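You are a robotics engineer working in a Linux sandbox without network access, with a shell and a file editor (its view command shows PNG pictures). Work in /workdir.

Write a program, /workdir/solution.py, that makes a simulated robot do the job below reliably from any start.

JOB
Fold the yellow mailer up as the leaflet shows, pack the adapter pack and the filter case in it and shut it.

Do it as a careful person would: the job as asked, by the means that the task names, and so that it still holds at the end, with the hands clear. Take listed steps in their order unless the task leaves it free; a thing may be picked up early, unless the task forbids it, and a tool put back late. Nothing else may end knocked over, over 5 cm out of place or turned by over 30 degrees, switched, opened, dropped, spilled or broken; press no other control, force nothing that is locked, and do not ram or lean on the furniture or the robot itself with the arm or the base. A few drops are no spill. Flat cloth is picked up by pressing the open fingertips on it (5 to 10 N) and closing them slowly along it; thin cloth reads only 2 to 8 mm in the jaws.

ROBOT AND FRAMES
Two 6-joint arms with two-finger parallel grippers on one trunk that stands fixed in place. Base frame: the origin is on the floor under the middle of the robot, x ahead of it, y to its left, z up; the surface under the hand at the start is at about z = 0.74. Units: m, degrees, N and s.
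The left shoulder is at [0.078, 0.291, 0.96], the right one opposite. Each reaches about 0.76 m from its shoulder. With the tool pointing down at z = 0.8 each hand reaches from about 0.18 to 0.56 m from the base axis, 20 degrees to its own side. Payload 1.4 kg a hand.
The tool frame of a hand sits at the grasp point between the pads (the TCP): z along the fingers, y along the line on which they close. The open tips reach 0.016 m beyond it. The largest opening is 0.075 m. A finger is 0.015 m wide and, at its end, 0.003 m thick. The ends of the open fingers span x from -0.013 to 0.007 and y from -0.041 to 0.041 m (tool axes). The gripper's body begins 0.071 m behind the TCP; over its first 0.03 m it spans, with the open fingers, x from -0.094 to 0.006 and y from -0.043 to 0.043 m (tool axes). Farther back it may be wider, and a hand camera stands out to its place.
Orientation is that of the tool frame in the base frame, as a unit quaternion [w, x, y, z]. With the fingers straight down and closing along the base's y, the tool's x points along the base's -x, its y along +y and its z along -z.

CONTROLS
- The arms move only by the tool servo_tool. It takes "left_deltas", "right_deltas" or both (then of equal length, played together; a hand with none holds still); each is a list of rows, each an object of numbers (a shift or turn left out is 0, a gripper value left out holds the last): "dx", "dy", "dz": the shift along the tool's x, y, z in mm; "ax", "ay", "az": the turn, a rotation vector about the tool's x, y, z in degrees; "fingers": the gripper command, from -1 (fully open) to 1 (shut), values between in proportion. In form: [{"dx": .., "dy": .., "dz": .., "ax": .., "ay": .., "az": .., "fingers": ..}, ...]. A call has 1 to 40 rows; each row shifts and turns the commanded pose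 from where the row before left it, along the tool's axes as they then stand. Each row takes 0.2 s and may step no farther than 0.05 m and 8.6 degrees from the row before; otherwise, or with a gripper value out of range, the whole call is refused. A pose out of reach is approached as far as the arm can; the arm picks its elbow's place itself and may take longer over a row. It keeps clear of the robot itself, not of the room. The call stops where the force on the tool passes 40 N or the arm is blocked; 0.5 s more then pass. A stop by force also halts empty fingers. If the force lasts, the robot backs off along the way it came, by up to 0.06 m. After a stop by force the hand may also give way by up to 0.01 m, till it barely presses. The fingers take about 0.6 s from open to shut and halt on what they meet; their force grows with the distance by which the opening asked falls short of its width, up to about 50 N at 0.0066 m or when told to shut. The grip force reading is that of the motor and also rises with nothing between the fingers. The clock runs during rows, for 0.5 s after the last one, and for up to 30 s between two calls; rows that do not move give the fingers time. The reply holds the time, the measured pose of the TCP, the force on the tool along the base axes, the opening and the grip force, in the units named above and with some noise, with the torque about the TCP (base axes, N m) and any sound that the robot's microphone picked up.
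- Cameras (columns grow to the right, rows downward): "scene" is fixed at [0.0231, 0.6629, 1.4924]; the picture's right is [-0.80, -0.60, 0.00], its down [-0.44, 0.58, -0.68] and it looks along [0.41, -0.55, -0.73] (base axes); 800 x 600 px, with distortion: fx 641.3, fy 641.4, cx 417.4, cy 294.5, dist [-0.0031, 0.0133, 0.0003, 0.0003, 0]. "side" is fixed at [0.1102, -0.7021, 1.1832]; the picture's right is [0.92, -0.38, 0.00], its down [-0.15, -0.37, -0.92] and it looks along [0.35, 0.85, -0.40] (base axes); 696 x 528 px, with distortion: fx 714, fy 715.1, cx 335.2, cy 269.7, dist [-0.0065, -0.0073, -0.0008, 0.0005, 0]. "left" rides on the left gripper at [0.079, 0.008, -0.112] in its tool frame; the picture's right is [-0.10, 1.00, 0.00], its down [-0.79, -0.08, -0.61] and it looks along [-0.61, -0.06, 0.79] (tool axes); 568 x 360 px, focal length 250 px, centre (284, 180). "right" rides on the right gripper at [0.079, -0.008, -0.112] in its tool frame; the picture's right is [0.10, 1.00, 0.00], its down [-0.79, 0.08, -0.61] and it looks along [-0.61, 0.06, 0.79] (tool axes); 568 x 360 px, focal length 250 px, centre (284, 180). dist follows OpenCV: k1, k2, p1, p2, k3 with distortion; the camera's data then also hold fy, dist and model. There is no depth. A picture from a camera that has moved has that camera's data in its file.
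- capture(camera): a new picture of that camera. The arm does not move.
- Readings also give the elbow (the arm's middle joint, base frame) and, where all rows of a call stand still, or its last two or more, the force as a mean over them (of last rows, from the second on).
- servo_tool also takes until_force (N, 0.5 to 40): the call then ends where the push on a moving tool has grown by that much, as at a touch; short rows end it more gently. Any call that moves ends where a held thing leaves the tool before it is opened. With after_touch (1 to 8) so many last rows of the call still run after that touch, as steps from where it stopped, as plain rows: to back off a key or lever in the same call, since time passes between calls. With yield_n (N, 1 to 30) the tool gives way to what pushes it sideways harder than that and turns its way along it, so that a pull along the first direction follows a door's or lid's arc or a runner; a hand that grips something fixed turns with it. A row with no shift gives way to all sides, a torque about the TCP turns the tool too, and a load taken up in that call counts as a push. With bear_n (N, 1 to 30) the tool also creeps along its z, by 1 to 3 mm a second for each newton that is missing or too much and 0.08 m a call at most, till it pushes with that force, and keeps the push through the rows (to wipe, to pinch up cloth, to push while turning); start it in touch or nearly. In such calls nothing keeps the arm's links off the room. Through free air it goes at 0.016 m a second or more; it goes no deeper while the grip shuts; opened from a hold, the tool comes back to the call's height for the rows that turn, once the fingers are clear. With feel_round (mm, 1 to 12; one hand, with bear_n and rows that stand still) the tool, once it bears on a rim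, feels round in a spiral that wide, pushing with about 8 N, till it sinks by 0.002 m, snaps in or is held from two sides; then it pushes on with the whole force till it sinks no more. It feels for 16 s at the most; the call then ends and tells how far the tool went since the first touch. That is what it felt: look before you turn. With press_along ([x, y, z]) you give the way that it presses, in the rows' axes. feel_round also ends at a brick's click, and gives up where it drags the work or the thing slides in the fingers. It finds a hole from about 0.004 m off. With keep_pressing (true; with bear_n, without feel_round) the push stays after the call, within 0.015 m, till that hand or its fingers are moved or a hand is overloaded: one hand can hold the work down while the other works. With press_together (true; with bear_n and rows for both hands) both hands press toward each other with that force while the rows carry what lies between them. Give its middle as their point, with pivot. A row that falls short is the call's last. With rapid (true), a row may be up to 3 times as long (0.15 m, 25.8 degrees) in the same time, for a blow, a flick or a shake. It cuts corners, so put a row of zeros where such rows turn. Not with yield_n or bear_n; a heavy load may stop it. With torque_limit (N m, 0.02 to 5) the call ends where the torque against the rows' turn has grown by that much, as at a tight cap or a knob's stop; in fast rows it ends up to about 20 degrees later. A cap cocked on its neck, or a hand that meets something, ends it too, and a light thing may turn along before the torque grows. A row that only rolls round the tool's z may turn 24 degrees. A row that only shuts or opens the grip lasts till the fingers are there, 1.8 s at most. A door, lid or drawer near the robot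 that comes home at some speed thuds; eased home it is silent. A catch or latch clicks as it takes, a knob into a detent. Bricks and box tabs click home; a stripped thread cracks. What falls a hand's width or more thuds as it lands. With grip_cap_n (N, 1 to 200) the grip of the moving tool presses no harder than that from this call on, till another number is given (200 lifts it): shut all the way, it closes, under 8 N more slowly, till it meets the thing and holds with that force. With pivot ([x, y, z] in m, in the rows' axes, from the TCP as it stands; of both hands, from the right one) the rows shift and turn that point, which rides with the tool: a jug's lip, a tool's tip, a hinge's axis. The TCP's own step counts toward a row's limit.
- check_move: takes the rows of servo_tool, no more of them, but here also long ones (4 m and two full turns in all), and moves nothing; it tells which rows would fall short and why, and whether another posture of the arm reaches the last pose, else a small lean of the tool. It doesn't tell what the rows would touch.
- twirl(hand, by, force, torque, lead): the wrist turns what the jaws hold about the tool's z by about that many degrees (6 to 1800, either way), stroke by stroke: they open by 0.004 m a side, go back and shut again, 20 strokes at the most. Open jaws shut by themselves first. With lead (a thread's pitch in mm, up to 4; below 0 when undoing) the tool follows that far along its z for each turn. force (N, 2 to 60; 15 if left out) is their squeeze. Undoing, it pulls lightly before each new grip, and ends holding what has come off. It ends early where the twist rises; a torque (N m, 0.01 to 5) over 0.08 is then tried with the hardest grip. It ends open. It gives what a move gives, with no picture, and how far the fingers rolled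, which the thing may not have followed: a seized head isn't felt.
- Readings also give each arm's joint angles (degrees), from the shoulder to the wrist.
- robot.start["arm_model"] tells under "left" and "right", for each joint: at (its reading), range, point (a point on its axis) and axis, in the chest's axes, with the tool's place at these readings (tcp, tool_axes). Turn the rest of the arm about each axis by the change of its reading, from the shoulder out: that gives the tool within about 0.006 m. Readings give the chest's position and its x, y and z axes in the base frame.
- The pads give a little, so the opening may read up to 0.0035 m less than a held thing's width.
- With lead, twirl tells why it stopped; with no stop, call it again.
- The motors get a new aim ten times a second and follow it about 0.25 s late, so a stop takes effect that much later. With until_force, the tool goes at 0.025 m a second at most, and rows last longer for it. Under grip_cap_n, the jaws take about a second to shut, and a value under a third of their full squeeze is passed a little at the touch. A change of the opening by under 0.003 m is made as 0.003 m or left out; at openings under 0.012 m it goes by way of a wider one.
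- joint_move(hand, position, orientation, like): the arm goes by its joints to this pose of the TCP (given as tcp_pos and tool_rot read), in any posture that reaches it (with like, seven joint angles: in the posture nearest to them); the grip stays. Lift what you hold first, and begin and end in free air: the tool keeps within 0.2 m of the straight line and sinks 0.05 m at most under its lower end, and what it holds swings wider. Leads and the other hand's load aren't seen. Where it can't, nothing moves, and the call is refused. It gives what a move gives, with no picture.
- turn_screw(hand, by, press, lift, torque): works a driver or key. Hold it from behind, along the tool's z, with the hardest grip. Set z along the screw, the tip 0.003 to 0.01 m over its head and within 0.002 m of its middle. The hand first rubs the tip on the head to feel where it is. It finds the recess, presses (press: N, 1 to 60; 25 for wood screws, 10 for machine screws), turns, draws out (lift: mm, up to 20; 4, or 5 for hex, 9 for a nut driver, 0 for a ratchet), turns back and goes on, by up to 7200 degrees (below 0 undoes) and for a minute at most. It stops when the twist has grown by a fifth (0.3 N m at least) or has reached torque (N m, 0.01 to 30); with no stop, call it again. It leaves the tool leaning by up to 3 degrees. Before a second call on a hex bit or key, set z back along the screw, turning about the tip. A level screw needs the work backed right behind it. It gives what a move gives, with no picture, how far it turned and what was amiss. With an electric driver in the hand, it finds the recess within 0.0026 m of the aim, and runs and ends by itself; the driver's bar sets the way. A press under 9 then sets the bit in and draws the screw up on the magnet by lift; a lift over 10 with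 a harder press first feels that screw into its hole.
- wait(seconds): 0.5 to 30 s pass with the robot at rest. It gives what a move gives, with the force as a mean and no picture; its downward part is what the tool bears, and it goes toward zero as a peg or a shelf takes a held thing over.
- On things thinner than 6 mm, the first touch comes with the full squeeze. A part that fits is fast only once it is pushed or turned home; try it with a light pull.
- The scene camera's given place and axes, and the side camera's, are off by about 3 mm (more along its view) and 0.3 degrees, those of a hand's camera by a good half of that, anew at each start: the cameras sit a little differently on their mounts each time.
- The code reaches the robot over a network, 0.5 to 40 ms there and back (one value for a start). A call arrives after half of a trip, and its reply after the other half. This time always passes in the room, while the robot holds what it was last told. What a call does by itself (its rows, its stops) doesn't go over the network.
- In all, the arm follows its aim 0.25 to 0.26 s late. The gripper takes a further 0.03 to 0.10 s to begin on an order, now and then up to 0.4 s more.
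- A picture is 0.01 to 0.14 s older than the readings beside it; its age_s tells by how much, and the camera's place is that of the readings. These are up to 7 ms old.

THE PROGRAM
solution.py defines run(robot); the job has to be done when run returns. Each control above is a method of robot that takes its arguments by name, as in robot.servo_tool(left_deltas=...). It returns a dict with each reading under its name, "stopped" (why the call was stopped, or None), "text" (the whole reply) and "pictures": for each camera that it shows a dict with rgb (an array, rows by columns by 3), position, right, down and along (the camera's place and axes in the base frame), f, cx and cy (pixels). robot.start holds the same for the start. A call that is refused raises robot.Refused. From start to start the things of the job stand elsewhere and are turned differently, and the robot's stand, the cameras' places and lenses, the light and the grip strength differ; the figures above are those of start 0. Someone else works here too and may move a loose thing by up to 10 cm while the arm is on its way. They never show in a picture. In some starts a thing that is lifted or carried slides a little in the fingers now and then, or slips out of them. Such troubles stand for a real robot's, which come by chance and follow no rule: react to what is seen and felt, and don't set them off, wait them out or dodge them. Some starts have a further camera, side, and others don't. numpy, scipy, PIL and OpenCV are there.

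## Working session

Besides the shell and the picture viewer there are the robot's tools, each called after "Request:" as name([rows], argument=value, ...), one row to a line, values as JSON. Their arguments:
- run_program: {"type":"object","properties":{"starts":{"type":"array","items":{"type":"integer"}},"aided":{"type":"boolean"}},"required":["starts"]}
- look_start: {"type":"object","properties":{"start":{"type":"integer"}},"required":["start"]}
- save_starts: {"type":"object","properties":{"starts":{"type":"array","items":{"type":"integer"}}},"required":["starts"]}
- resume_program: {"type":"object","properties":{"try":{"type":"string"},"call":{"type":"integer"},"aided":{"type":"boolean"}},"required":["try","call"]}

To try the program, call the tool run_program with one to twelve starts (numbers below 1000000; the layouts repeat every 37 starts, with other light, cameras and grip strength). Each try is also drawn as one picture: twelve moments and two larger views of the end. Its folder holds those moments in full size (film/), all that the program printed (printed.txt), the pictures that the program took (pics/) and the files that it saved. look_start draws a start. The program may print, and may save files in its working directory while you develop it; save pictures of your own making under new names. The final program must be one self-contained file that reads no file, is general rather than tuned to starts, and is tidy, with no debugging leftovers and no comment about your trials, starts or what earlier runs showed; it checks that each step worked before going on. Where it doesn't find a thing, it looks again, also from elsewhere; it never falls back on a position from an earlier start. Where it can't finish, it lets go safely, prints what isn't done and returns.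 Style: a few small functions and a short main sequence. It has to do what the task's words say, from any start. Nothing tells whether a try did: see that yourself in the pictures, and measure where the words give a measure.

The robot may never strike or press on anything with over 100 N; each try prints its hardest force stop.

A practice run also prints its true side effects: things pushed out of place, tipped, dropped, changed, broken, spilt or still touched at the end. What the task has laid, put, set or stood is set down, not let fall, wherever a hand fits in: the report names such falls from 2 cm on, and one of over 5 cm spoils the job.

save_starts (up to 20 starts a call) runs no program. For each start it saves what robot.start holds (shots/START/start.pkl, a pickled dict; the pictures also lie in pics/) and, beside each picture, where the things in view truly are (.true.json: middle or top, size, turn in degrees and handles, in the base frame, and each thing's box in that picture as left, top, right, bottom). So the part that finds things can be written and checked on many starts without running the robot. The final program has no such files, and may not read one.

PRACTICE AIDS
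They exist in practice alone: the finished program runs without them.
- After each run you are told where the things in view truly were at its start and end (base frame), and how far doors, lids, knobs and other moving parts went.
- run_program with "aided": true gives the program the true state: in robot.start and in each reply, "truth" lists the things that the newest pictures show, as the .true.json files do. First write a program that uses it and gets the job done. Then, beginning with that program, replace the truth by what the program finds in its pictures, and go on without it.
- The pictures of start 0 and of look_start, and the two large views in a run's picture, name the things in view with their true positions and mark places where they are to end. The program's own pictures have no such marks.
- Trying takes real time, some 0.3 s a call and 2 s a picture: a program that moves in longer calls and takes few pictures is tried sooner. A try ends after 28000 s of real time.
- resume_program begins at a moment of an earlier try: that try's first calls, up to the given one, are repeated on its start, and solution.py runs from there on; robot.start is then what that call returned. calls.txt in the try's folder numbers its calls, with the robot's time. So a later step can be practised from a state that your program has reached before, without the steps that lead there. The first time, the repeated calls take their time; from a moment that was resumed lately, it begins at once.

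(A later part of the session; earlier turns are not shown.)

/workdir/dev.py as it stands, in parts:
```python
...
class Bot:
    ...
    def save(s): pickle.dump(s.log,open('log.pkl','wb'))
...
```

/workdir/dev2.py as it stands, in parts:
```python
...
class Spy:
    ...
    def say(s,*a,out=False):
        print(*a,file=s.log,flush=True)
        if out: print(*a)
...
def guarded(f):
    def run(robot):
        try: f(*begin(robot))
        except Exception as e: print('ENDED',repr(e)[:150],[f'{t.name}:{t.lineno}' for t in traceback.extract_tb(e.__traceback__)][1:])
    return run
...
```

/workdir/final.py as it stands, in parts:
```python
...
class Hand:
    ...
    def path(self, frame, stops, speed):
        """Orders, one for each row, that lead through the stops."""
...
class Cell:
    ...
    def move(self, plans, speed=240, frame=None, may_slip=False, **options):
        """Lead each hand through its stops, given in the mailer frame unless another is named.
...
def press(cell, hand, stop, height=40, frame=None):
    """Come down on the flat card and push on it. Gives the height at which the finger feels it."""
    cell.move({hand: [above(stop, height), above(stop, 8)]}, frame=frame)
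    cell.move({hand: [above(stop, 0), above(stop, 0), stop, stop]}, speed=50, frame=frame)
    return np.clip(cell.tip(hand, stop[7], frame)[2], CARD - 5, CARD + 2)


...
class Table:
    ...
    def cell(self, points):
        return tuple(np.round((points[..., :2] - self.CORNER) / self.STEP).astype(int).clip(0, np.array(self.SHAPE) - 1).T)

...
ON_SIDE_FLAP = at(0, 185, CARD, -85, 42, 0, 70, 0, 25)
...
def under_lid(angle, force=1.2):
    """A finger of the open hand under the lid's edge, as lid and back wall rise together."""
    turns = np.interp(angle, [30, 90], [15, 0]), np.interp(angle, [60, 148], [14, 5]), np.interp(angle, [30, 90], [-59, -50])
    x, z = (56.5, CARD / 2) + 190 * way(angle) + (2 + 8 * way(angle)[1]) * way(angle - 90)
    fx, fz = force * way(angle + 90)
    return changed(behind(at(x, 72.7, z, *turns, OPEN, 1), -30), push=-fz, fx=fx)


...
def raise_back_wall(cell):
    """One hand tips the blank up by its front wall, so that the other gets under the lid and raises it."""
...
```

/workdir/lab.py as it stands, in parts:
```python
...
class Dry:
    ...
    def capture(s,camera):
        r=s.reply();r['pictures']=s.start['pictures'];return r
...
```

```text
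truly, at the end (base frame, m): yellow mailer middle [0.4, 0.152, 0.741], turned -81.0 degrees; adapter pack middle [0.391, 0.188, 0.752], turned -80.0 degrees; yellow mailer inside top [0.404, 0.152, 0.743], turned -81.0 degrees; filter case middle [0.404, 0.116, 0.751], turned -80.0 degrees; yellow mailer right wall top middle [0.413, 0.068, 0.803], turned to 83.0 degrees (shut 90.0, open 0.0); yellow mailer left wall top middle [0.387, 0.236, 0.803], turned to 83.2 degrees (shut 90.0, open 0.0); yellow mailer right front ear middle [0.381, 0.063, 0.771], turned to 89.5 degrees (shut 90.0, open 0.0); yellow mailer left front ear middle [0.355, 0.231, 0.771], turned to 89.5 degrees (shut 90.0, open 0.0); yellow mailer right outer wall middle [0.413, 0.064, 0.772], turned to 89.6 degrees (shut 90.0, open 0.0); yellow mailer right lid wing middle [0.412, 0.076, 0.778], turned to 90.3 degrees (shut 90.0, open 0.0); yellow mailer left outer wall middle [0.386, 0.239, 0.772], turned to 89.6 degrees (shut 90.0, open 0.0); yellow mailer right inner wall middle [0.412, 0.071, 0.773], turned to 96.3 degrees (shut 90.0, open 0.0); yellow mailer left lid wing middle [0.389, 0.228, 0.778], turned to 91.0 degrees (shut 90.0, open 0.0); yellow mailer left inner wall middle [0.387, 0.232, 0.773], turned to 96.0 degrees (shut 90.0, open 0.0); goods tray middle [0.413, -0.097, 0.746], turned -72.0 degrees; yellow mailer right back ear middle [0.443, 0.072, 0.77], turned to 89.5 degrees (shut 90.0, open 0.0)
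truly, parts that move: yellow mailer right front ear turns from 90 (shut) to 0 (open) degrees: -0 at the start, -10.6 to 140.9 on the way, 89.5 at the end; yellow mailer front wall turns from 90 (shut) to 0 (open) degrees: 0 at the start, 0 to 140 on the way, 89.2 at the end; yellow mailer right outer wall turns from 90 (shut) to 0 (open) degrees: -0 at the start, -0.1 to 90.4 on the way, 89.6 at the end; yellow mailer right wall top turns from 90 (shut) to 0 (open) degrees: 0 at the start, -0.6 to 99.4 on the way, 83 at the end; yellow mailer left front ear turns from 90 (shut) to 0 (open) degrees: -0 at the start, -10.6 to 131.6 on the way, 89.5 at the end; yellow mailer right inner wall turns from 90 (shut) to 0 (open) degrees: 0 at the start, 0 to 109.7 on the way, 96.3 at the end; yellow mailer left outer wall turns from 90 (shut) to 0 (open) degrees: -0 at the start, -0 to 90.4 on the way, 89.6 at the end; yellow mailer right back ear turns from 90 (shut) to 0 (open) degrees: 0 at the start, -48 to 140.5 on the way, 89.5 at the end
  solved 2.7 [5, 5] [475.4 292.5 -15.6] [469. 296. -15.]
slide the mailer within reach x3
  solved 2.6 [5, 5] [399.6 195.7  11.7] [392. 200.  12.]

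start 2968: the program ran to its end; ended at 683 s after 336 calls; force stops 1, the hardest at 40 N; side effects: none; picture: runs/113_start2968/film.png
truly, at the start (base frame, m): yellow mailer middle [0.346, 0.073, 0.741], turned -89.0 degrees; adapter pack middle [0.252, -0.227, 0.753], turned 44.0 degrees; yellow mailer inside top [0.35, 0.073, 0.743], turned -89.0 degrees; filter case middle [0.314, -0.291, 0.752], turned 44.0 degrees; yellow mailer front wall middle [0.259, 0.071, 0.741], turned to 0.0 degrees (shut 90.0, open 0.0); yellow mailer right front ear middle [0.263, -0.039, 0.741], turned to -0.0 degrees (shut 90.0, open 0.0); yellow mailer right outer wall middle [0.349, -0.046, 0.741], turned to -0.0 degrees (shut 90.0, open 0.0); yellow mailer left front ear middle [0.257, 0.181, 0.741], turned to -0.0 degrees (shut 90.0, open 0.0); yellow mailer right wall top middle [0.349, -0.08, 0.741], turned to 0.0 degrees (shut 90.0, open 0.0); yellow mailer left outer wall middle [0.343, 0.192, 0.741], turned to -0.0 degrees (shut 90.0, open 0.0); yellow mailer back wall middle [0.433, 0.075, 0.741], turned to -0.0 degrees (shut 90.0, open 0.0); goods tray middle [0.283, -0.259, 0.746], turned 44.0 degrees; yellow mailer right inner wall middle [0.35, -0.113, 0.741], turned to 0.0 degrees (shut 90.0, open 0.0); yellow mailer right back ear middle [0.434, -0.035, 0.741], turned to 0.0 degrees (shut 90.0, open 0.0); yellow mailer left wall top middle [0.342, 0.226, 0.741], turned to 0.0 degrees (shut 90.0, open 0.0); yellow mailer left back ear middle [0.429, 0.185, 0.741], turned to 0.0 degrees (shut 90.0, open 0.0)
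truly, at the end (base frame, m): yellow mailer middle [0.377, 0.121, 0.741], turned -64.0 degrees; adapter pack middle [0.359, 0.154, 0.752], turned 117.0 degrees; yellow mailer inside top [0.38, 0.123, 0.743], turned -64.0 degrees; filter case middle [0.386, 0.089, 0.751], turned 25.0 degrees; yellow mailer left lid wing middle [0.383, 0.235, 0.858], turned to 1.4 degrees (shut 90.0, open 0.0); yellow mailer right wall top middle [0.415, 0.045, 0.803], turned to 82.3 degrees (shut 90.0, open 0.0); yellow mailer right lid wing middle [0.471, 0.057, 0.858], turned to 0.1 degrees (shut 90.0, open 0.0); yellow mailer left wall top middle [0.339, 0.198, 0.803], turned to 84.3 degrees (shut 90.0, open 0.0); yellow mailer right front ear middle [0.387, 0.031, 0.77], turned to 89.5 degrees (shut 90.0, open 0.0); yellow mailer right outer wall middle [0.416, 0.042, 0.772], turned to 89.6 degrees (shut 90.0, open 0.0); yellow mailer right inner wall middle [0.413, 0.048, 0.773], turned to 96.9 degrees (shut 90.0, open 0.0); yellow mailer left outer wall middle [0.338, 0.201, 0.772], turned to 89.6 degrees (shut 90.0, open 0.0); yellow mailer left inner wall middle [0.341, 0.194, 0.773], turned to 95.0 degrees (shut 90.0, open 0.0); yellow mailer left back ear middle [0.367, 0.212, 0.771], turned to 89.5 degrees (shut 90.0, open 0.0); yellow mailer right back ear middle [0.443, 0.059, 0.771], turned to 89.5 degrees (shut 90.0, open 0.0); yellow mailer front wall middle [0.326, 0.096, 0.772], turned to 90.6 degrees (shut 90.0, open 0.0)
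truly, parts that move: yellow mailer front wall turns from 90 (shut) to 0 (open) degrees: 0 at the start, 0 to 139.8 on the way, 90.6 at the end; yellow mailer right front ear turns from 90 (shut) to 0 (open) degrees: -0 at the start, -10.2 to 142.9 on the way, 89.5 at the end; yellow mailer right outer wall turns from 90 (shut) to 0 (open) degrees: -0 at the start, -0.1 to 90.4 on the way, 89.6 at the end; yellow mailer left front ear turns from 90 (shut) to 0 (open) degrees: -0 at the start, -10.2 to 135.5 on the way, 89.5 at the end; yellow mailer right wall top turns from 90 (shut) to 0 (open) degrees: 0 at the start, -0.6 to 99.4 on the way, 82.3 at the end; yellow mailer left outer wall turns from 90 (shut) to 0 (open) degrees: -0 at the start, -0.1 to 90.4 on the way, 89.6 at the end; yellow mailer back wall turns from 90 (shut) to 0 (open) degrees: -0 at the start, -0.3 to 153.5 on the way, 90.1 at the end; yellow mailer right inner wall turns from 90 (shut) to 0 (open) degrees: 0 at the start, 0 to 109 on the way, 96.9 at the end
  solved 1.3 [5, 5] [347.   74.4   1.4] [346.  73.   1.]
slide the mailer within reach x3
  solved 1.7 [5, 5] [361.4 144.9   8.2] [357. 144.   8.]
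  !STOP 89 catch_front_wall stopped in row 3 (left hand): the force on the tool passed its limit at 40 N (the readings are from 
fold the left lid wing x3
ENDED Failed('could not fold the left lid wing') ['job:90', 'fold_lid_flaps:1516', 'achieve:97', 'achieve:1468']

start 2969: the program ran to its end; ended at 653 s after 323 calls; force stops 0; side effects: none; picture: runs/113_start2969/film.png
truly, at the start (base frame, m): yellow mailer middle [0.389, 0.179, 0.741], turned -98.0 degrees; adapter pack middle [0.305, -0.13, 0.753], turned 93.0 degrees; yellow mailer inside top [0.393, 0.178, 0.743], turned -98.0 degrees; filter case middle [0.394, -0.126, 0.752], turned 93.0 degrees; yellow mailer front wall middle [0.303, 0.19, 0.741], turned to 0.0 degrees (shut 90.0, open 0.0); yellow mailer left front ear middle [0.319, 0.299, 0.741], turned to -0.0 degrees (shut 90.0, open 0.0); yellow mailer left outer wall middle [0.405, 0.297, 0.741], turned to -0.0 degrees (shut 90.0, open 0.0); yellow mailer left wall top middle [0.409, 0.33, 0.741], turned to 0.0 degrees (shut 90.0, open 0.0); yellow mailer right front ear middle [0.29, 0.081, 0.741], turned to -0.0 degrees (shut 90.0, open 0.0); yellow mailer left inner wall middle [0.414, 0.363, 0.741], turned to 0.0 degrees (shut 90.0, open 0.0); yellow mailer back wall middle [0.476, 0.167, 0.741], turned to -0.0 degrees (shut 90.0, open 0.0); yellow mailer left back ear middle [0.489, 0.276, 0.741], turned to 0.0 degrees (shut 90.0, open 0.0); yellow mailer right outer wall middle [0.374, 0.061, 0.741], turned to -0.0 degrees (shut 90.0, open 0.0); yellow mailer right wall top middle [0.369, 0.027, 0.741], turned to 0.0 degrees (shut 90.0, open 0.0); yellow mailer right back ear middle [0.46, 0.058, 0.741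], turned to 0.0 degrees (shut 90.0, open 0.0); yellow mailer right inner wall middle [0.365, -0.006, 0.741], turned to 0.0 degrees (shut 90.0, open 0.0)
truly, at the end (base frame, m): yellow mailer middle [0.408, 0.146, 0.741], turned -80.0 degrees; adapter pack middle [0.398, 0.182, 0.752], turned 99.0 degrees; yellow mailer inside top [0.412, 0.146, 0.743], turned -80.0 degrees; filter case middle [0.413, 0.114, 0.751], turned 100.0 degrees; yellow mailer left wall top middle [0.394, 0.23, 0.803], turned to 83.4 degrees (shut 90.0, open 0.0); yellow mailer right wall top middle [0.422, 0.062, 0.803], turned to 81.7 degrees (shut 90.0, open 0.0); yellow mailer right front ear middle [0.391, 0.056, 0.771], turned to 89.5 degrees (shut 90.0, open 0.0); yellow mailer left front ear middle [0.362, 0.224, 0.771], turned to 89.5 degrees (shut 90.0, open 0.0); yellow mailer left outer wall middle [0.393, 0.233, 0.772], turned to 89.6 degrees (shut 90.0, open 0.0); yellow mailer right outer wall middle [0.423, 0.058, 0.772], turned to 89.6 degrees (shut 90.0, open 0.0); yellow mailer left lid wing middle [0.396, 0.222, 0.778], turned to 90.1 degrees (shut 90.0, open 0.0); yellow mailer left inner wall middle [0.395, 0.226, 0.773], turned to 95.9 degrees (shut 90.0, open 0.0); yellow mailer right lid wing middle [0.421, 0.071, 0.778], turned to 94.1 degrees (shut 90.0, open 0.0); yellow mailer right inner wall middle [0.422, 0.065, 0.773], turned to 97.5 degrees (shut 90.0, open 0.0); yellow mailer left back ear middle [0.424, 0.235, 0.77], turned to 89.5 degrees (shut 90.0, open 0.0); yellow mailer right back ear middle [0.453, 0.067, 0.77], turned to 89.5 degrees (shut 90.0, open 0.0)
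truly, parts that move: yellow mailer front wall turns from 90 (shut) to 0 (open) degrees: 0 at the start, 0 to 139.9 on the way, 89.2 at the end; yellow mailer left front ear turns from 90 (shut) to 0 (open) degrees: -0 at the start, -10.4 to 143.5 on the way, 89.5 at the end; yellow mailer left outer wall turns from 90 (shut) to 0 (open) degrees: -0 at the start, -0.1 to 90.4 on the way, 89.6 at the end; yellow mailer left wall top turns from 90 (shut) to 0 (open) degrees: 0 at the start, -0.4 to 99 on the way, 83.4 at the end; yellow mailer right front ear turns from 90 (shut) to 0 (open) degrees: -0 at the start, -10.4 to 141.6 on the way, 89.5 at the end; yellow mailer left inner wall turns from 90 (shut) to 0 (open) degrees: 0 at the start, 0 to 110.3 on the way, 95.9 at the end; yellow mailer back wall turns from 90 (shut) to 0 (open) degrees: -0 at the start, -0.2 to 155.1 on the way, 91.2 at the end; yellow mailer left back ear turns from 90 (shut) to 0 (open) degrees: 0 at the start, -54.4 to 140.4 on the way, 89.5 at the end
  solved 2.3 [5, 5] [384.8 179.1  -7.5] [389. 179.  -8.]
slide the mailer within reach x2
  solved 2.6 [5, 5] [380.  178.9   8. ] [386. 179.   8.]

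start 2970: the program ran to its end; ended at 604 s after 290 calls; force stops 0; side effects: none; picture: runs/113_start2970/film.png
truly, at the start (base frame, m): yellow mailer middle [0.406, 0.107, 0.741], turned -61.0 degrees; adapter pack middle [0.429, -0.177, 0.753], turned -106.0 degrees; yellow mailer inside top [0.409, 0.109, 0.743], turned -61.0 degrees; filter case middle [0.343, -0.152, 0.752], turned -106.0 degrees; yellow mailer front wall middle [0.33, 0.065, 0.741], turned to 0.0 degrees (shut 90.0, open 0.0); yellow mailer left front ear middle [0.277, 0.161, 0.741], turned to -0.0 degrees (shut 90.0, open 0.0); goods tray middle [0.386, -0.164, 0.746], turned -106.0 degrees; yellow mailer left outer wall middle [0.348, 0.211, 0.741], turned to -0.0 degrees (shut 90.0, open 0.0); yellow mailer right front ear middle [0.385, -0.031, 0.741], turned to -0.0 degrees (shut 90.0, open 0.0); yellow mailer left wall top middle [0.331, 0.24, 0.741], turned to 0.0 degrees (shut 90.0, open 0.0); yellow mailer left inner wall middle [0.315, 0.269, 0.741], turned to 0.0 degrees (shut 90.0, open 0.0); yellow mailer back wall middle [0.482, 0.149, 0.741], turned to -0.0 degrees (shut 90.0, open 0.0); yellow mailer right outer wall middle [0.464, 0.003, 0.741], turned to -0.0 degrees (shut 90.0, open 0.0); yellow mailer left back ear middle [0.427, 0.245, 0.741], turned to 0.0 degrees (shut 90.0, open 0.0); yellow mailer right wall top middle [0.48, -0.027, 0.741], turned to 0.0 degrees (shut 90.0, open 0.0); yellow mailer right inner wall middle [0.496, -0.056, 0.741], turned to 0.0 degrees (shut 90.0, open 0.0)
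truly, at the end (base frame, m): yellow mailer middle [0.405, 0.133, 0.741], turned -78.0 degrees; adapter pack middle [0.393, 0.17, 0.752], turned -76.0 degrees; yellow mailer inside top [0.409, 0.134, 0.743], turned -78.0 degrees; filter case middle [0.417, 0.098, 0.751], turned -77.0 degrees; yellow mailer right wall top middle [0.423, 0.05, 0.803], turned to 82.3 degrees (shut 90.0, open 0.0); yellow mailer left wall top middle [0.388, 0.217, 0.803], turned to 83.8 degrees (shut 90.0, open 0.0); yellow mailer right front ear middle [0.392, 0.044, 0.771], turned to 89.5 degrees (shut 90.0, open 0.0); yellow mailer left front ear middle [0.356, 0.21, 0.771], turned to 89.5 degrees (shut 90.0, open 0.0); yellow mailer right outer wall middle [0.424, 0.047, 0.772], turned to 89.6 degrees (shut 90.0, open 0.0); yellow mailer right lid wing middle [0.422, 0.059, 0.778], turned to 91.1 degrees (shut 90.0, open 0.0); yellow mailer right inner wall middle [0.422, 0.054, 0.773], turned to 96.9 degrees (shut 90.0, open 0.0); yellow mailer left outer wall middle [0.387, 0.22, 0.772], turned to 89.6 degrees (shut 90.0, open 0.0); yellow mailer left lid wing middle [0.39, 0.208, 0.778], turned to 91.5 degrees (shut 90.0, open 0.0); yellow mailer left inner wall middle [0.388, 0.213, 0.773], turned to 95.5 degrees (shut 90.0, open 0.0); yellow mailer right back ear middle [0.453, 0.057, 0.77], turned to 89.5 degrees (shut 90.0, open 0.0); yellow mailer left back ear middle [0.418, 0.223, 0.77], turned to 89.5 degrees (shut 90.0, open 0.0)
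truly, parts that move: yellow mailer front wall turns from 90 (shut) to 0 (open) degrees: 0 at the start, 0 to 140.3 on the way, 89.2 at the end; yellow mailer left front ear turns from 90 (shut) to 0 (open) degrees: -0 at the start, -11.2 to 139.5 on the way, 89.5 at the end; yellow mailer left outer wall turns from 90 (shut) to 0 (open) degrees: -0 at the start, -0.1 to 90.4 on the way, 89.6 at the end; yellow mailer right front ear turns from 90 (shut) to 0 (open) degrees: -0 at the start, -11.2 to 141.2 on the way, 89.5 at the end; yellow mailer left wall top turns from 90 (shut) to 0 (open) degrees: 0 at the start, -0.4 to 99.1 on the way, 83.8 at the end; yellow mailer left inner wall turns from 90 (shut) to 0 (open) degrees: 0 at the start, 0 to 107.1 on the way, 95.5 at the end; yellow mailer back wall turns from 90 (shut) to 0 (open) degrees: -0 at the start, -0.6 to 155.3 on the way, 91.2 at the end; yellow mailer right outer wall turns from 90 (shut) to 0 (open) degrees: -0 at the start, -0.4 to 90.4 on the way, 89.6 at the end
  solved 2.8 [5, 5] [403.7 109.7  29.3] [406. 107.  29.]
slide the mailer within reach x2
  solved 2.7 [5, 5] [393.5 140.7  10.2] [395. 137.  10.]

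start 2971: the program ran to its end; ended at 612 s after 302 calls; force stops 0; side effects: none; picture: runs/113_start2971/film.png
truly, at the start (base frame, m): yellow mailer middle [0.353, 0.088, 0.741], turned -95.0 degrees; adapter pack middle [0.471, -0.262, 0.753], turned 155.0 degrees; yellow mailer inside top [0.357, 0.088, 0.743], turned -95.0 degrees; filter case middle [0.509, -0.18, 0.752], turned 155.0 degrees; yellow mailer front wall middle [0.267, 0.095, 0.741], turned to 0.0 degrees (shut 90.0, open 0.0); yellow mailer right front ear middle [0.259, -0.014, 0.741], turned to -0.0 degrees (shut 90.0, open 0.0); yellow mailer left front ear middle [0.277, 0.205, 0.741], turned to -0.0 degrees (shut 90.0, open 0.0); yellow mailer right outer wall middle [0.343, -0.031, 0.741], turned to -0.0 degrees (shut 90.0, open 0.0); yellow mailer left outer wall middle [0.363, 0.207, 0.741], turned to -0.0 degrees (shut 90.0, open 0.0); yellow mailer right wall top middle [0.34, -0.064, 0.741], turned to 0.0 degrees (shut 90.0, open 0.0); yellow mailer back wall middle [0.44, 0.081, 0.741], turned to -0.0 degrees (shut 90.0, open 0.0); yellow mailer left wall top middle [0.366, 0.24, 0.741], turned to 0.0 degrees (shut 90.0, open 0.0); yellow mailer right inner wall middle [0.338, -0.098, 0.741], turned to 0.0 degrees (shut 90.0, open 0.0); yellow mailer right back ear middle [0.429, -0.029, 0.741], turned to 0.0 degrees (shut 90.0, open 0.0); yellow mailer left back ear middle [0.448, 0.19, 0.741], turned to 0.0 degrees (shut 90.0, open 0.0); yellow mailer left inner wall middle [0.369, 0.273, 0.741], turned to 0.0 degrees (shut 90.0, open 0.0)
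truly, at the end (base frame, m): yellow mailer middle [0.406, 0.16, 0.741], turned -80.0 degrees; adapter pack middle [0.393, 0.198, 0.752], turned 101.0 degrees; yellow mailer inside top [0.41, 0.161, 0.743], turned -80.0 degrees; filter case middle [0.407, 0.128, 0.751], turned 102.0 degrees; yellow mailer right wall top middle [0.421, 0.076, 0.803], turned to 82.4 degrees (shut 90.0, open 0.0); yellow mailer left wall top middle [0.39, 0.244, 0.803], turned to 84.2 degrees (shut 90.0, open 0.0); yellow mailer right front ear middle [0.39, 0.07, 0.771], turned to 89.5 degrees (shut 90.0, open 0.0); yellow mailer left front ear middle [0.359, 0.238, 0.771], turned to 89.5 degrees (shut 90.0, open 0.0); yellow mailer right outer wall middle [0.422, 0.073, 0.772], turned to 89.6 degrees (shut 90.0, open 0.0); yellow mailer right lid wing middle [0.42, 0.085, 0.778], turned to 92.0 degrees (shut 90.0, open 0.0); yellow mailer left outer wall middle [0.39, 0.247, 0.772], turned to 89.6 degrees (shut 90.0, open 0.0); yellow mailer right inner wall middle [0.421, 0.08, 0.773], turned to 96.8 degrees (shut 90.0, open 0.0); yellow mailer left lid wing middle [0.392, 0.236, 0.778], turned to 89.0 degrees (shut 90.0, open 0.0); yellow mailer left inner wall middle [0.391, 0.24, 0.773], turned to 95.1 degrees (shut 90.0, open 0.0); yellow mailer right back ear middle [0.452, 0.082, 0.77], turned to 89.5 degrees (shut 90.0, open 0.0); yellow mailer left back ear middle [0.421, 0.249, 0.77], turned to 89.5 degrees (shut 90.0, open 0.0)
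truly, parts that move: yellow mailer front wall turns from 90 (shut) to 0 (open) degrees: 0 at the start, 0 to 140.8 on the way, 89.2 at the end; yellow mailer right front ear turns from 90 (shut) to 0 (open) degrees: -0 at the start, -12.2 to 144.6 on the way, 89.5 at the end; yellow mailer left front ear turns from 90 (shut) to 0 (open) degrees: -0 at the start, -12.2 to 141.5 on the way, 89.5 at the end; yellow mailer right outer wall turns from 90 (shut) to 0 (open) degrees: -0 at the start, -0.1 to 90.4 on the way, 89.6 at the end; yellow mailer left outer wall turns from 90 (shut) to 0 (open) degrees: -0 at the start, -0.1 to 90.4 on the way, 89.6 at the end; yellow mailer right wall top turns from 90 (shut) to 0 (open) degrees: 0 at the start, -0.6 to 99.5 on the way, 82.4 at the end; yellow mailer back wall turns from 90 (shut) to 0 (open) degrees: -0 at the start, -1.4 to 153.9 on the way, 91.2 at the end; yellow mailer left wall top turns from 90 (shut) to 0 (open) degrees: 0 at the start, -0.4 to 98.5 on the way, 84.2 at the end
  solved 1.7 [5, 5] [349.6  84.6  -5.5] [353.  88.  -5.]
slide the mailer within reach x3
  solved 1.8 [5, 5] [392.6 149.9   8.8] [396. 154.   9.]
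```

```bash
cd /workdir && grep -nE "ACT|seen|tf=-|STOP" runs/113_start2964/log.txt | sed -n '10,60p' | cut -c1-215
```

```text
112:ACT fold the front wall 1
124:  seen 0.86 0.93 [367.3 148.2   9.5] [-2.7  4.2  0.5] fw=1/0 lfe=0/1 rfe=-1/1
125:ACT fold the front wall 2
137:  seen 0.82 0.93 [366.3 148.1   9.7] [-2.7  4.1  0.7] fw=3/1 lfe=0/1 rfe=-1/1
138:ACT fold the front wall 3
150:  seen 0.87 0.93 [365.9 148.3   9.5] [-2.1  4.3  0.5] fw=12/11 lfe=-1/1 rfe=-1/1
151:ACT fold the front wall 4
162:  seen 0.80 0.89 [367.  149.1   8.1] [-2.   4.1  0.1] fw=83/82 lfe=1/-1 rfe=-1/-1
165:ACT fold the back wall 1
169:  !STOP 144 raise_back_wall stopped in row 5 (left hand): the force on the tool passed its limit at 40 N (the readings are from 
181:156 fold_back_wall:991 L[15,28,83][-3,-4,8]w74F[-5,-2,6]  bw=125 lid=1 tf=-79 lbe=0 riw=1 M=(361,145,10,1,0) 
182:157 fold_back_wall:993 L[-4,27,67][11,-12,23]w74F[3,8,24]  bw=142 tf=-68 lbe=-7 rbe=-7 riw=0 M=(361,145,10,0,0) 
190:  seen 0.67 0.78 [357.9 149.9  10.7] [-3.1  4.9  0.7] fw=84/82 bw=90/99 lfe=0/-1 lbe=-23/-22 rfe=0/-1 rbe=-23/-22
193:ACT slide the mailer within reach 1
203:  seen 0.41 0.76 [378.7 143.9  11. ] [-3.3  4.9  1. ] 
205:ACT fold the right ears 1
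220:  seen 0.68 0.78 [381.1 143.   10.8] [-1.9  5.   0.8] fw=80/79 bw=80/79 lfe=1/-1 lbe=-24/-22 rfe=85/85 rbe=85/85
222:ACT fold the left ears 1
240:  seen 0.68 0.80 [381.1 143.1  10.7] [-1.9  5.1 -0.3] fw=80/79 bw=92/92 lfe=84/84 lbe=82/82 rfe=85/85 rbe=84/85
243:ACT lock the left side 1
263:  seen 0.40 0.79 [382.2 139.6  10.7] [-1.8  4.6  0.7] low=93/90
265:ACT lock the right side 1
286:  seen 0.31 0.79 [380.1 141.   11.9] [-1.9  6.  -0.1] row=93/90
289:244 park:657 R[-114,341,202][-1,-2,2]w0F[-5,0,-1]  tf=-67 
294:ACT pack the adapter pack 1
308:  seen 0.36 0.79 [380.5 140.7  12.9] [-1.5  5.7  0.9] 
317:  seen 0.30 0.69 [380.1 139.3  10.6] [-1.9  4.3 -1.4] 
321:  seen 0.31 0.69 [379.9 139.1  11.8] [-2.1  4.1 -0.2] 
333:ACT pack the filter case 1
347:  seen 0.35 0.72 [380.1 140.2  12.8] [-1.9  5.2  0.8] 
356:  seen 0.26 0.63 [381.2 139.8  12.7] [-0.8  4.8  0.7] 
360:  seen 0.28 0.63 [380.3 139.3  11.8] [-1.7  4.3 -0.2] 
364:  seen 0.29 0.69 [379.8 139.5  12.2] [-2.2  4.5  0.2] 
```

```bash
cd /workdir && awk '/ACT fold the tuck flap 1/,/ACT fold the left lid wing 3/' runs/113_start2968/log.txt | sed -E 's/ada=\([^)]*\)//; s/fil=\([^)]*\)//' | grep -v capture | cut -c1-190
```

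```text
ACT fold the tuck flap 1
273 fold_tuck:1375 R[56,50,197][-1,2,0]w40F[-4,-3,0]   
274 fold_tuck:1376 R[56,48,197][-1,0,0]w0F[-2,0,0]   
275 fold_tuck:1377 R[54,53,186][1,2,3]w0F[0,0,2]   
276 fold_tuck:1378 R[58,49,141][-1,0,2]w0F[-3,-1,2]  lid=-2 M=(394,139,12,0,0)   
277 fold_tuck:1379 wait M=(394,139,12,1,0)  
278 fold_tuck:1381 R[43,49,181][0,1,-1]w30F[0,0,-2]  M=(394,139,12,0,0)  
279 fold_tuck:1383 R[44,131,184][2,1,3]w30F[2,1,-2]   
280 survey:755 L[-55,171,173][0,1,3]w0F[1,0,0] R[-57,171,169][-2,1,-1]w0F[1,1,1]   
  seen 0.41 0.79 [398.9 139.   11.9] [ 4.9 -0.  -0.1] lid=-3/-2 tf=80/-67 llw=0/0 rlw=0/0
MARK (5, 'fold the tuck flap') call 282 t=549.9 real=827
ACT fold the left lid wing 1
283 fold_wing:1395 L[86,173,127][-1,3,3]w0F[-2,-2,0] R[35,11,177][-3,1,1]w50F[-3,-3,2]   
284 fold_wing:1396 R[34,11,176][-3,1,0]w0F[-1,0,0]   
285 fold_wing:1397 R[43,17,148][-1,1,1]w0F[3,3,-3]   
286 fold_wing:1398 L[86,119,123][-2,2,0]w0F[4,2,-1]   
287 fold_wing:1399 L[54,45,134][-2,2,2]w0F[-5,-1,1]  bw=90 lid=0 llw=1 M=(387,119,28,0,0)   
288 fold_wing:1400 wait  
289 fold_wing:1401 L[33,152,136][1,2,3]w0F[-4,-2,1]   
290 fold_wing:1403 R[30,9,175][-1,-1,0]w50F[1,0,0]   
291 fold_wing:1404 R[-7,28,176][2,-1,-4]w50F[2,4,-4]   
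292 survey:755 L[-55,172,172][0,2,2]w0F[1,1,0] R[-55,172,171][0,2,1]w0F[3,1,0]   
  seen 0.36 0.78 [391.6 118.3  27.6] [ 4.6 -0.7 -0.4] lid=-1/0 tf=78/-67 llw=3/1 rlw=2/0
ACT slide the mailer within reach 1
295 park:657 R[-211,289,197][-1,0,-3]w0F[3,0,1]   
296 move_box:888 L[-60,38,32][-3,3,3]w34F[1,0,3]   
297 move_box:889 L[-60,38,32][-3,3,3]w2F[2,0,0]  fw=90 M=(385,118,28,0,0)   
298 move_box:891 L[-58,38,32][-2,3,3]w2F[-2,0,2]  M=(387,146,10,1,0)   
299 move_box:892 L[-58,38,31][-1,3,2]w34F[0,0,1]  M=(387,146,10,0,0)   
300 move_box:893 L[-57,95,100][-1,5,1]w34F[4,-1,0]   
301 survey:755 L[-56,171,173][-1,1,3]w0F[0,0,-2] R[-58,169,171][-3,-1,1]w0F[-2,-1,0]   
  seen 0.45 0.80 [391.5 147.   10.4] [4.5 1.  0.4] 
MARK (5, 'slide the mailer within reach') call 303 t=601.1 real=888
ACT fold the left lid wing 2
304 fold_wing:1395 L[85,171,129][-1,1,5]w0F[-4,-3,1] R[31,11,177][-3,1,0]w50F[-1,-4,3]   
305 fold_wing:1396 R[31,10,177][-2,0,0]w0F[0,0,0]   
306 fold_wing:1397 R[42,17,149][-2,1,0]w0F[-1,-1,-2]   
307 fold_wing:1398 L[85,120,126][0,2,3]w0F[5,3,-2]   
308 fold_wing:1399 L[54,44,134][-2,1,2]w0F[-5,0,1]  M=(379,123,26,0,0)   
309 fold_wing:1400 wait  
310 fold_wing:1401 L[33,150,138][1,0,5]w0F[-3,-3,1]   
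311 fold_wing:1403 R[31,9,176][-1,-1,0]w50F[-1,-1,2]   
312 fold_wing:1404 R[-13,28,181][-4,-1,-2]w50F[2,3,-3]   
313 survey:755 L[-56,171,175][-1,1,5]w0F[2,0,1] R[-55,170,169][0,0,-1]w0F[2,3,-1]   
  seen 0.38 0.78 [383.9 123.4  25.9] [ 4.9  0.4 -0.1] lid=-1/-0 tf=78/-67 llw=3/1 rlw=2/0
ACT slide the mailer within reach 1
316 park:657 R[-196,300,201][-1,0,1]w0F[2,1,-1]   
317 move_box:888 L[-59,38,33][-2,3,4]w34F[-1,1,2]   
318 move_box:889 L[-59,39,32][-3,4,3]w2F[0,-1,1]  M=(378,123,26,1,0)   
319 move_box:891 L[-60,36,32][-3,1,3]w2F[-4,0,4]  fw=91 M=(385,142,10,1,0)   
320 move_box:892 L[-60,36,33][-4,1,4]w34F[0,0,-1]  M=(385,142,10,0,0)  
321 move_box:893 L[-55,92,98][1,2,-1]w34F[4,-1,0]   
322 survey:755 L[-55,172,173][0,2,3]w0F[0,0,-1] R[-57,171,170][-2,1,0]w0F[-1,0,0]   
  seen 0.45 0.80 [390.2 142.5  10. ] [ 5.2  0.5 -0. ] 
MARK (5, 'slide the mailer within reach') call 324 t=650.1 real=944
ACT fold the left lid wing 3
```

```bash
cd /workdir && sed -n '163,189p' runs/113_start2964/log.txt | cut -c1-200; grep -n "tf=-[0-9][0-9]" runs/113_start2968/log.txt | head -2 | cut -c1-200; grep -l "tf=-[0-9][0-9]" runs/*/log.txt | tr '\n' ' '; for f in runs/113*/log.txt runs/100*/log.txt; do grep -E "fold_back_wall.* bw=1[23]" $f | head -1 | sed -E 's/.*(L\[[^]]*\]\[[^]]*\]).*F(\[[^]]*\])/\1\2/' | cut -c1-110; done
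```

```text
fold the front wall x4
MARK (1, 'fold the front wall') call 141 t=222.5 real=350
ACT fold the back wall 1
142 raise_back_wall:969 L[248,76,57][-5,4,-4]w75F[-8,-2,2] R[-58,53,34][1,1,5]w40F[1,-1,1]   
143 raise_back_wall:971 R[-77,54,69][-1,2,-2]w3F[1,0,4]  fw=45 M=(372,144,8,45,1) 
144 raise_back_wall:972 L[253,56,37][0,28,-4]w75F[2,2,-1]  M=(371,143,8,42,2) 
  !STOP 144 raise_back_wall stopped in row 5 (left hand): the force on the tool passed its limit at 40 N (the readings are from 
145 raise_back_wall:972 L[250,26,40][-2,-2,-1]w75F[-5,0,0] R[-77,53,69][-1,1,-2]w3F[-1,-5,2]  M=(372,146,8,45,1) 
146 raise_back_wall:973 R[-58,51,80][1,-1,1]w40F[0,1,-2]  fw=82 bw=2 lid=1 M=(372,146,8,3,3) 
147 raise_back_wall:974 R[-45,118,84][0,-2,-1]w15F[5,3,-1]   
148 raise_back_wall:975 R[-16,75,13][4,-3,2]w0F[0,0,3]   
149 raise_back_wall:975 R[-21,79,0][26,-30,25]w0F[2,1,16]  bw=4 lid=3 M=(372,145,7,0,0) 
150 raise_back_wall:976 L[18,24,196][3,-1,-1]w75F[6,2,0]  bw=98 lid=9 row=1 M=(371,145,8,0,0) 
151 raise_back_wall:977 wait lid=8 
152 raise_back_wall:978 L[219,26,119][-3,0,-3]w75F[3,0,2]  bw=42 lid=0 
153 raise_back_wall:979 R[0,183,18][0,-2,1]w70F[4,2,-1]  M=(371,145,8,1,0) 
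154 fold_back_wall:990 R[0,184,13][0,-1,2]w70F[-2,0,2]   
155 fold_back_wall:990 R[-7,186,-1][23,-27,23]w69F[2,0,21]  row=0 
156 fold_back_wall:991 L[15,28,83][-3,-4,8]w74F[-5,-2,6]  bw=125 lid=1 tf=-79 lbe=0 riw=1 M=(361,145,10,1,0) 
157 fold_back_wall:993 L[-4,27,67][11,-12,23]w74F[3,8,24]  bw=142 tf=-68 lbe=-7 rbe=-7 riw=0 M=(361,145,10,0,0) 
158 fold_back_wall:994 wait bw=152 lbe=-44 rbe=-44 riw=1 
159 fold_back_wall:995 L[54,30,88][-5,-1,3]w75F[-5,-2,1]  bw=99 lbe=-22 rbe=-22 M=(361,145,10,1,0) 
160 fold_back_wall:996 L[-2,173,88][-2,-2,-2]w0F[3,2,-1]   
161 lift_off:909 R[1,184,102][1,-1,-1]w70F[4,2,-2]  riw=0 M=(361,145,10,0,0) 
162 survey:755 L[-49,128,151][-2,1,1]w75F[2,1,1] R[-45,134,152][2,1,2]w73F[1,0,-1]   
163 survey:756 capture  
164 survey:756 capture  
131:114 raise_back_wall:976 L[24,26,195][9,1,-2]w75F[6,5,0]  bw=99 lid=4 tf=-18 rbe=-2 row=3 rwt=1 M=(360,151,8,5,3) 
137:120 fold_back_wall:991 L[13,27,83][-5,-4,7]w74F[-4,-1,5]  bw=128 lid=1 tf=-71 M=(350,152,10,0,0) 
runs/073_start8/log.txt runs/078_start7/log.txt runs/081_start13/log.txt runs/100_start1491/log.txt runs/100_start1494/log.txt runs/100_start1505/log.txt runs/113_start2964/log.txt runs/113_start2967/log.txt runs/113_start2968/log.txt runs/113_start2971/log.txt L[18,31,79][0,-1,4][-3,-2,3]  bw=131 lid=1 rbe=0 rwt=-1 riw=1 
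L[19,30,79][0,-1,4][-4,-2,3]  bw=130 lid=2 rbe=0 riw=1 M=(412,258,10,0,0) 
L[18,30,78][0,-2,3][-3,0,3]  bw=132 lid=1 
L[17,31,80][-1,-1,5][-4,-2,4]  bw=129 lid=1 M=(421,186,15,0,0) 
L[15,28,83][-3,-4,8][-5,-2,6]  bw=125 lid=1 tf=-79 lbe=0 riw=1 M=(361,145,10,1,0) 
L[17,30,78][0,-1,4][-3,-1,4]  bw=131 lid=1 riw=1 M=(395,155,10,0,0) 
L[17,29,79][-2,-3,4][-4,-2,4]  bw=130 lid=1 rbe=0 rwt=-1 riw=1 
L[16,29,79][-2,-3,4][-5,-1,6]  bw=132 lid=1 rwt=-1 riw=1 
L[13,27,83][-5,-4,7][-4,-1,5]  bw=128 lid=1 tf=-71 M=(350,152,10,0,0) 
L[15,30,79][-3,-2,4][-5,-2,6]  bw=131 lid=1 rwt=-1 riw=1 M=(383,178,7,0,0) 
L[14,31,77][-4,-1,2][-6,0,6]  bw=133 lid=1 rbe=0 riw=1 M=(391,137,11,0,0) 
L[15,30,79][-3,-2,4][-4,-1,5]  bw=130 lid=1 rwt=-1 riw=1 
L[20,28,80][2,-4,5][-5,-2,5]  bw=130 lid=1 riw=1 M=(399,144,8,0,0) 
L[17,31,79][-1,-1,4][-3,0,3]  bw=133 lid=1 rwt=-1 riw=1 
L[17,30,80][-1,-2,5][-4,-2,3]  bw=133 lid=2 rwt=-1 riw=1 M=(420,175,11,0,0) 
L[15,29,79][-3,-3,4][-4,-1,5]  bw=130 lid=1 rwt=-1 riw=1 
L[18,30,80][0,-2,5][-4,-1,5]  bw=128 lid=1 M=(389,151,9,0,0) 
L[15,30,78][-2,-2,3][-4,0,4]  bw=132 lid=1 rwt=-1 riw=1 M=(383,157,11,0,0) 
L[16,29,79][-1,-3,4][-2,-1,3]  bw=133 lid=2 tf=-4 rwt=-1 riw=1 
L[18,31,80][0,-1,5][-6,-1,6]  bw=129 lid=1 rwt=-1 riw=1 M=(393,146,12,0,0) 
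L[16,28,79][-2,-3,4][-4,-3,4]  bw=128 lid=1 tf=0 lbe=0 M=(399,224,13,0,0) 
L[18,30,80][0,-2,5][-3,0,4]  bw=131 lid=1 rwt=-1 riw=1 M=(395,187,9,1,0) 
L[16,26,79][-2,-5,4][-5,-2,5]  bw=131 lid=1 rbe=0 rwt=-1 riw=1 
L[19,31,78][1,-1,3][-3,-1,4]  bw=132 lid=1 M=(400,155,10,0,0) 
```

```bash
cd /workdir && for r in 078_start7 081_start13 100_start1491 100_start1494 100_start1505 113_start2967 113_start2971 113_start2968; do echo $r; grep -E "tf=-[0-9][0-9]" runs/$r/log.txt | head -2 | cut -c1-150; done; python - <<'EOF'
from PIL import Image
import glob
print(sorted(glob.glob('runs/113_start2964/film/*')))
EOF
cat > solution.py <<'EOF'
import sys;sys.path.insert(0,'/workdir')
from dev2 import *
from PIL import Image
def test(spy,cell,res):
    left,right=cell.hands
    raise_back_wall(cell)
    press(cell, right, ON_SIDE_FLAP, 10)
    T=[]
    for a in ([45,60,75,90],[105],[120],[130]):
        cell.move({left:[under_lid(b) for b in a]},speed=160)
        for c in('scene','side'):
            try: T.append(Image.fromarray(spy.capture(camera=c)['pictures'][c]['rgb']).resize((640,480)))
            except Exception: pass
        spy.say(spy.last['left_elbow'],spy.last['right_elbow'],spy.last['left_joint angles'])
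    W=Image.new('RGB',(1280,480*((len(T)+1)//2)))
    for i,t in enumerate(T): W.paste(t,(640*(i%2),480*(i//2)))
    W.save('/workdir/v/a.png')
run=guarded(test)
EOF
```

```text
078_start7
100 raise_back_wall:963 L[24,27,195][9,1,-2]w73F[7,4,1]  bw=93 lid=4 tf=-12 row=2 M=(386,220,12,4,2) 
081_start13
108 raise_back_wall:965 L[23,25,199][8,-1,2]w74F[6,3,2]  bw=97 lid=6 tf=-12 row=2 M=(386,154,7,3,2) 
100_start1491
126 raise_back_wall:972 L[24,30,196][9,4,0]w73F[7,4,1]  bw=97 lid=4 tf=-15 rbe=-2 row=3 M=(389,150,8,4,3) 
100_start1494
113 raise_back_wall:972 L[23,26,195][8,1,-2]w73F[5,5,2]  bw=98 lid=4 tf=-16 rbe=-2 row=3 M=(346,152,10,4,3) 
100_start1505
152 raise_back_wall:972 L[24,27,196][9,1,-1]w74F[5,4,2]  bw=96 lid=5 tf=-14 rbe=-2 row=3 M=(400,224,13,4,3) 
113_start2967
113 raise_back_wall:976 L[26,26,198][11,1,1]w75F[7,4,2]  bw=96 lid=5 tf=-14 row=2 M=(391,202,12,3,2) 
113_start2971
113 raise_back_wall:976 L[25,28,197][9,3,0]w73F[6,6,1]  bw=96 lid=5 tf=-13 rbe=-1 row=3 M=(393,160,13,4,3) 
113_start2968
114 raise_back_wall:976 L[24,26,195][9,1,-2]w75F[6,5,0]  bw=99 lid=4 tf=-18 rbe=-2 row=3 rwt=1 M=(360,151,8,5,3) 
120 fold_back_wall:991 L[13,27,83][-5,-4,7]w74F[-4,-1,5]  bw=128 lid=1 tf=-71 M=(350,152,10,0,0) 
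['runs/113_start2964/film/00_0s.png', 'runs/113_start2964/film/01_22s.png', 'runs/113_start2964/film/02_49s.png', 'runs/113_start2964/film/03_81s.png', 'runs/113_start2964/film/04_103s.png', 'runs/113_start2964/film/05_132s.png', 'runs/113_start2964/film/06_166s.png', 'runs/113_start2964/film/07_217s.png', 'runs/113_start2964/film/08_279s.png', 'runs/113_start2964/film/09_374s.png', 'runs/113_start2964/film/10_463s.png', 'runs/113_start2964/film/11_567s.png']
```

Request:
resume_program(try="113_start2964", call=141, aided=true)

```text
start 2964: the program ran to its end; ended at 223 s after 0 calls; force stops 1, the hardest at 40 N; side effects: none; picture: runs/114_start2964/film.png
truly, at the start (base frame, m): yellow mailer middle [0.317, 0.136, 0.741], turned -151.0 degrees; adapter pack middle [0.286, -0.217, 0.753], turned 14.0 degrees; yellow mailer inside top [0.319, 0.133, 0.743], turned -151.0 degrees; filter case middle [0.308, -0.305, 0.752], turned 14.0 degrees; yellow mailer right lid wing middle [0.316, -0.064, 0.741], turned to 0.0 degrees (shut 90.0, open 0.0); goods tray middle [0.297, -0.261, 0.746], turned 14.0 degrees; yellow mailer right outer wall middle [0.214, 0.078, 0.741], turned to -0.0 degrees (shut 90.0, open 0.0); yellow mailer right wall top middle [0.184, 0.061, 0.741], turned to 0.0 degrees (shut 90.0, open 0.0); yellow mailer right back ear middle [0.264, 0.007, 0.741], turned to 0.0 degrees (shut 90.0, open 0.0); yellow mailer tuck flap middle [0.442, -0.085, 0.741], turned to -0.0 degrees (shut 90.0, open 0.0); yellow mailer right front ear middle [0.179, 0.157, 0.741], turned to -0.0 degrees (shut 90.0, open 0.0); yellow mailer back wall middle [0.36, 0.06, 0.741], turned to -0.0 degrees (shut 90.0, open 0.0); yellow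 mailer lid middle [0.402, -0.014, 0.741], turned to -0.0 degrees (shut 90.0, open 0.0); yellow mailer right inner wall middle [0.155, 0.045, 0.741], turned to 0.0 degrees (shut 90.0, open 0.0); yellow mailer front wall middle [0.275, 0.212, 0.741], turned to 0.0 degrees (shut 90.0, open 0.0); yellow mailer left outer wall middle [0.421, 0.194, 0.741], turned to -0.0 degrees (shut 90.0, open 0.0)
truly, at the end (base frame, m): yellow mailer middle [0.369, 0.145, 0.742], turned -82.0 degrees; adapter pack middle [0.286, -0.217, 0.753], turned 14.0 degrees; yellow mailer inside top [0.373, 0.145, 0.743], turned -82.0 degrees; filter case middle [0.308, -0.305, 0.752], turned 14.0 degrees; yellow mailer left front ear middle [0.294, 0.245, 0.77], turned to -0.6 degrees (shut 90.0, open 0.0); yellow mailer right front ear middle [0.324, 0.028, 0.77], turned to -0.6 degrees (shut 90.0, open 0.0); yellow mailer right wall top middle [0.39, -0.006, 0.742], turned to 0.1 degrees (shut 90.0, open 0.0); yellow mailer right outer wall middle [0.386, 0.027, 0.742], turned to 0.0 degrees (shut 90.0, open 0.0); yellow mailer left outer wall middle [0.353, 0.263, 0.741], turned to -0.0 degrees (shut 90.0, open 0.0); yellow mailer left wall top middle [0.348, 0.296, 0.742], turned to 0.3 degrees (shut 90.0, open 0.0); yellow mailer right inner wall middle [0.395, -0.039, 0.742], turned to 0.1 degrees (shut 90.0, open 0.0); yellow mailer left inner wall middle [0.343, 0.329, 0.742], turned to 0.0 degrees (shut 90.0, open 0.0); yellow mailer front wall middle [0.309, 0.137, 0.771], turned to 82.3 degrees (shut 90.0, open 0.0); yellow mailer right back ear middle [0.469, 0.048, 0.742], turned to 0.4 degrees (shut 90.0, open 0.0); yellow mailer left back ear middle [0.439, 0.266, 0.742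], turned to 0.6 degrees (shut 90.0, open 0.0); yellow mailer back wall middle [0.456, 0.157, 0.742], turned to 0.1 degrees (shut 90.0, open 0.0)
truly, parts that move: yellow mailer right lid wing turns from 90 (shut) to 0 (open) degrees: 0 at the start, 0 to 0.4 on the way, 0.3 at the end; yellow mailer right outer wall turns from 90 (shut) to 0 (open) degrees: -0 at the start, -0 to 0.4 on the way, 0 at the end; yellow mailer right wall top turns from 90 (shut) to 0 (open) degrees: 0 at the start, -0.1 to 0.2 on the way, 0.1 at the end; yellow mailer right back ear turns from 90 (shut) to 0 (open) degrees: 0 at the start, 0 to 0.4 on the way, 0.4 at the end; yellow mailer tuck flap turns from 90 (shut) to 0 (open) degrees: -0 at the start, -0 to -0 on the way, -0 at the end; yellow mailer right front ear turns from 90 (shut) to 0 (open) degrees: -0 at the start, -7.3 to 0.9 on the way, -0.6 at the end; yellow mailer back wall turns from 90 (shut) to 0 (open) degrees: -0 at the start, -0 to 0.1 on the way, 0.1 at the end; yellow mailer lid turns from 90 (shut) to 0 (open) degrees: -0 at the start, -0.1 to 0.1 on the way, -0.1 at the end
ENDED EOFError('Ran out of input') ['begin:80', 'restore:25']
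```

```bash
cd /workdir && d=$(ls -d runs/*_start2964 | tail -1); cut -c1-150 $d/log.txt | tail -20
```

```text
(no output)
```

View /workdir/v/a.png

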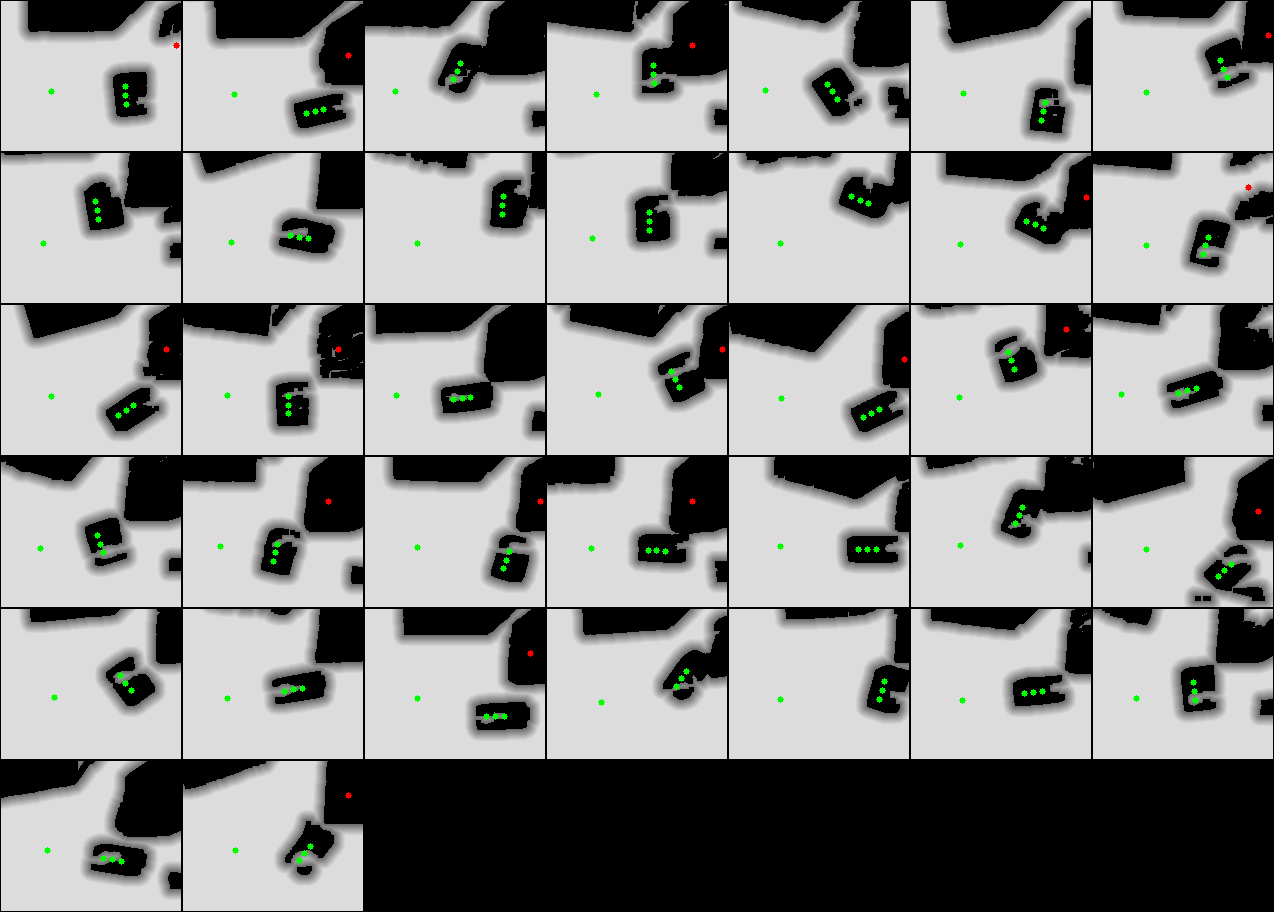

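```bash
cd /workdir && find marks -size 0 -print -delete
```

```text
marks/15724_1798366285.140.pkl
```

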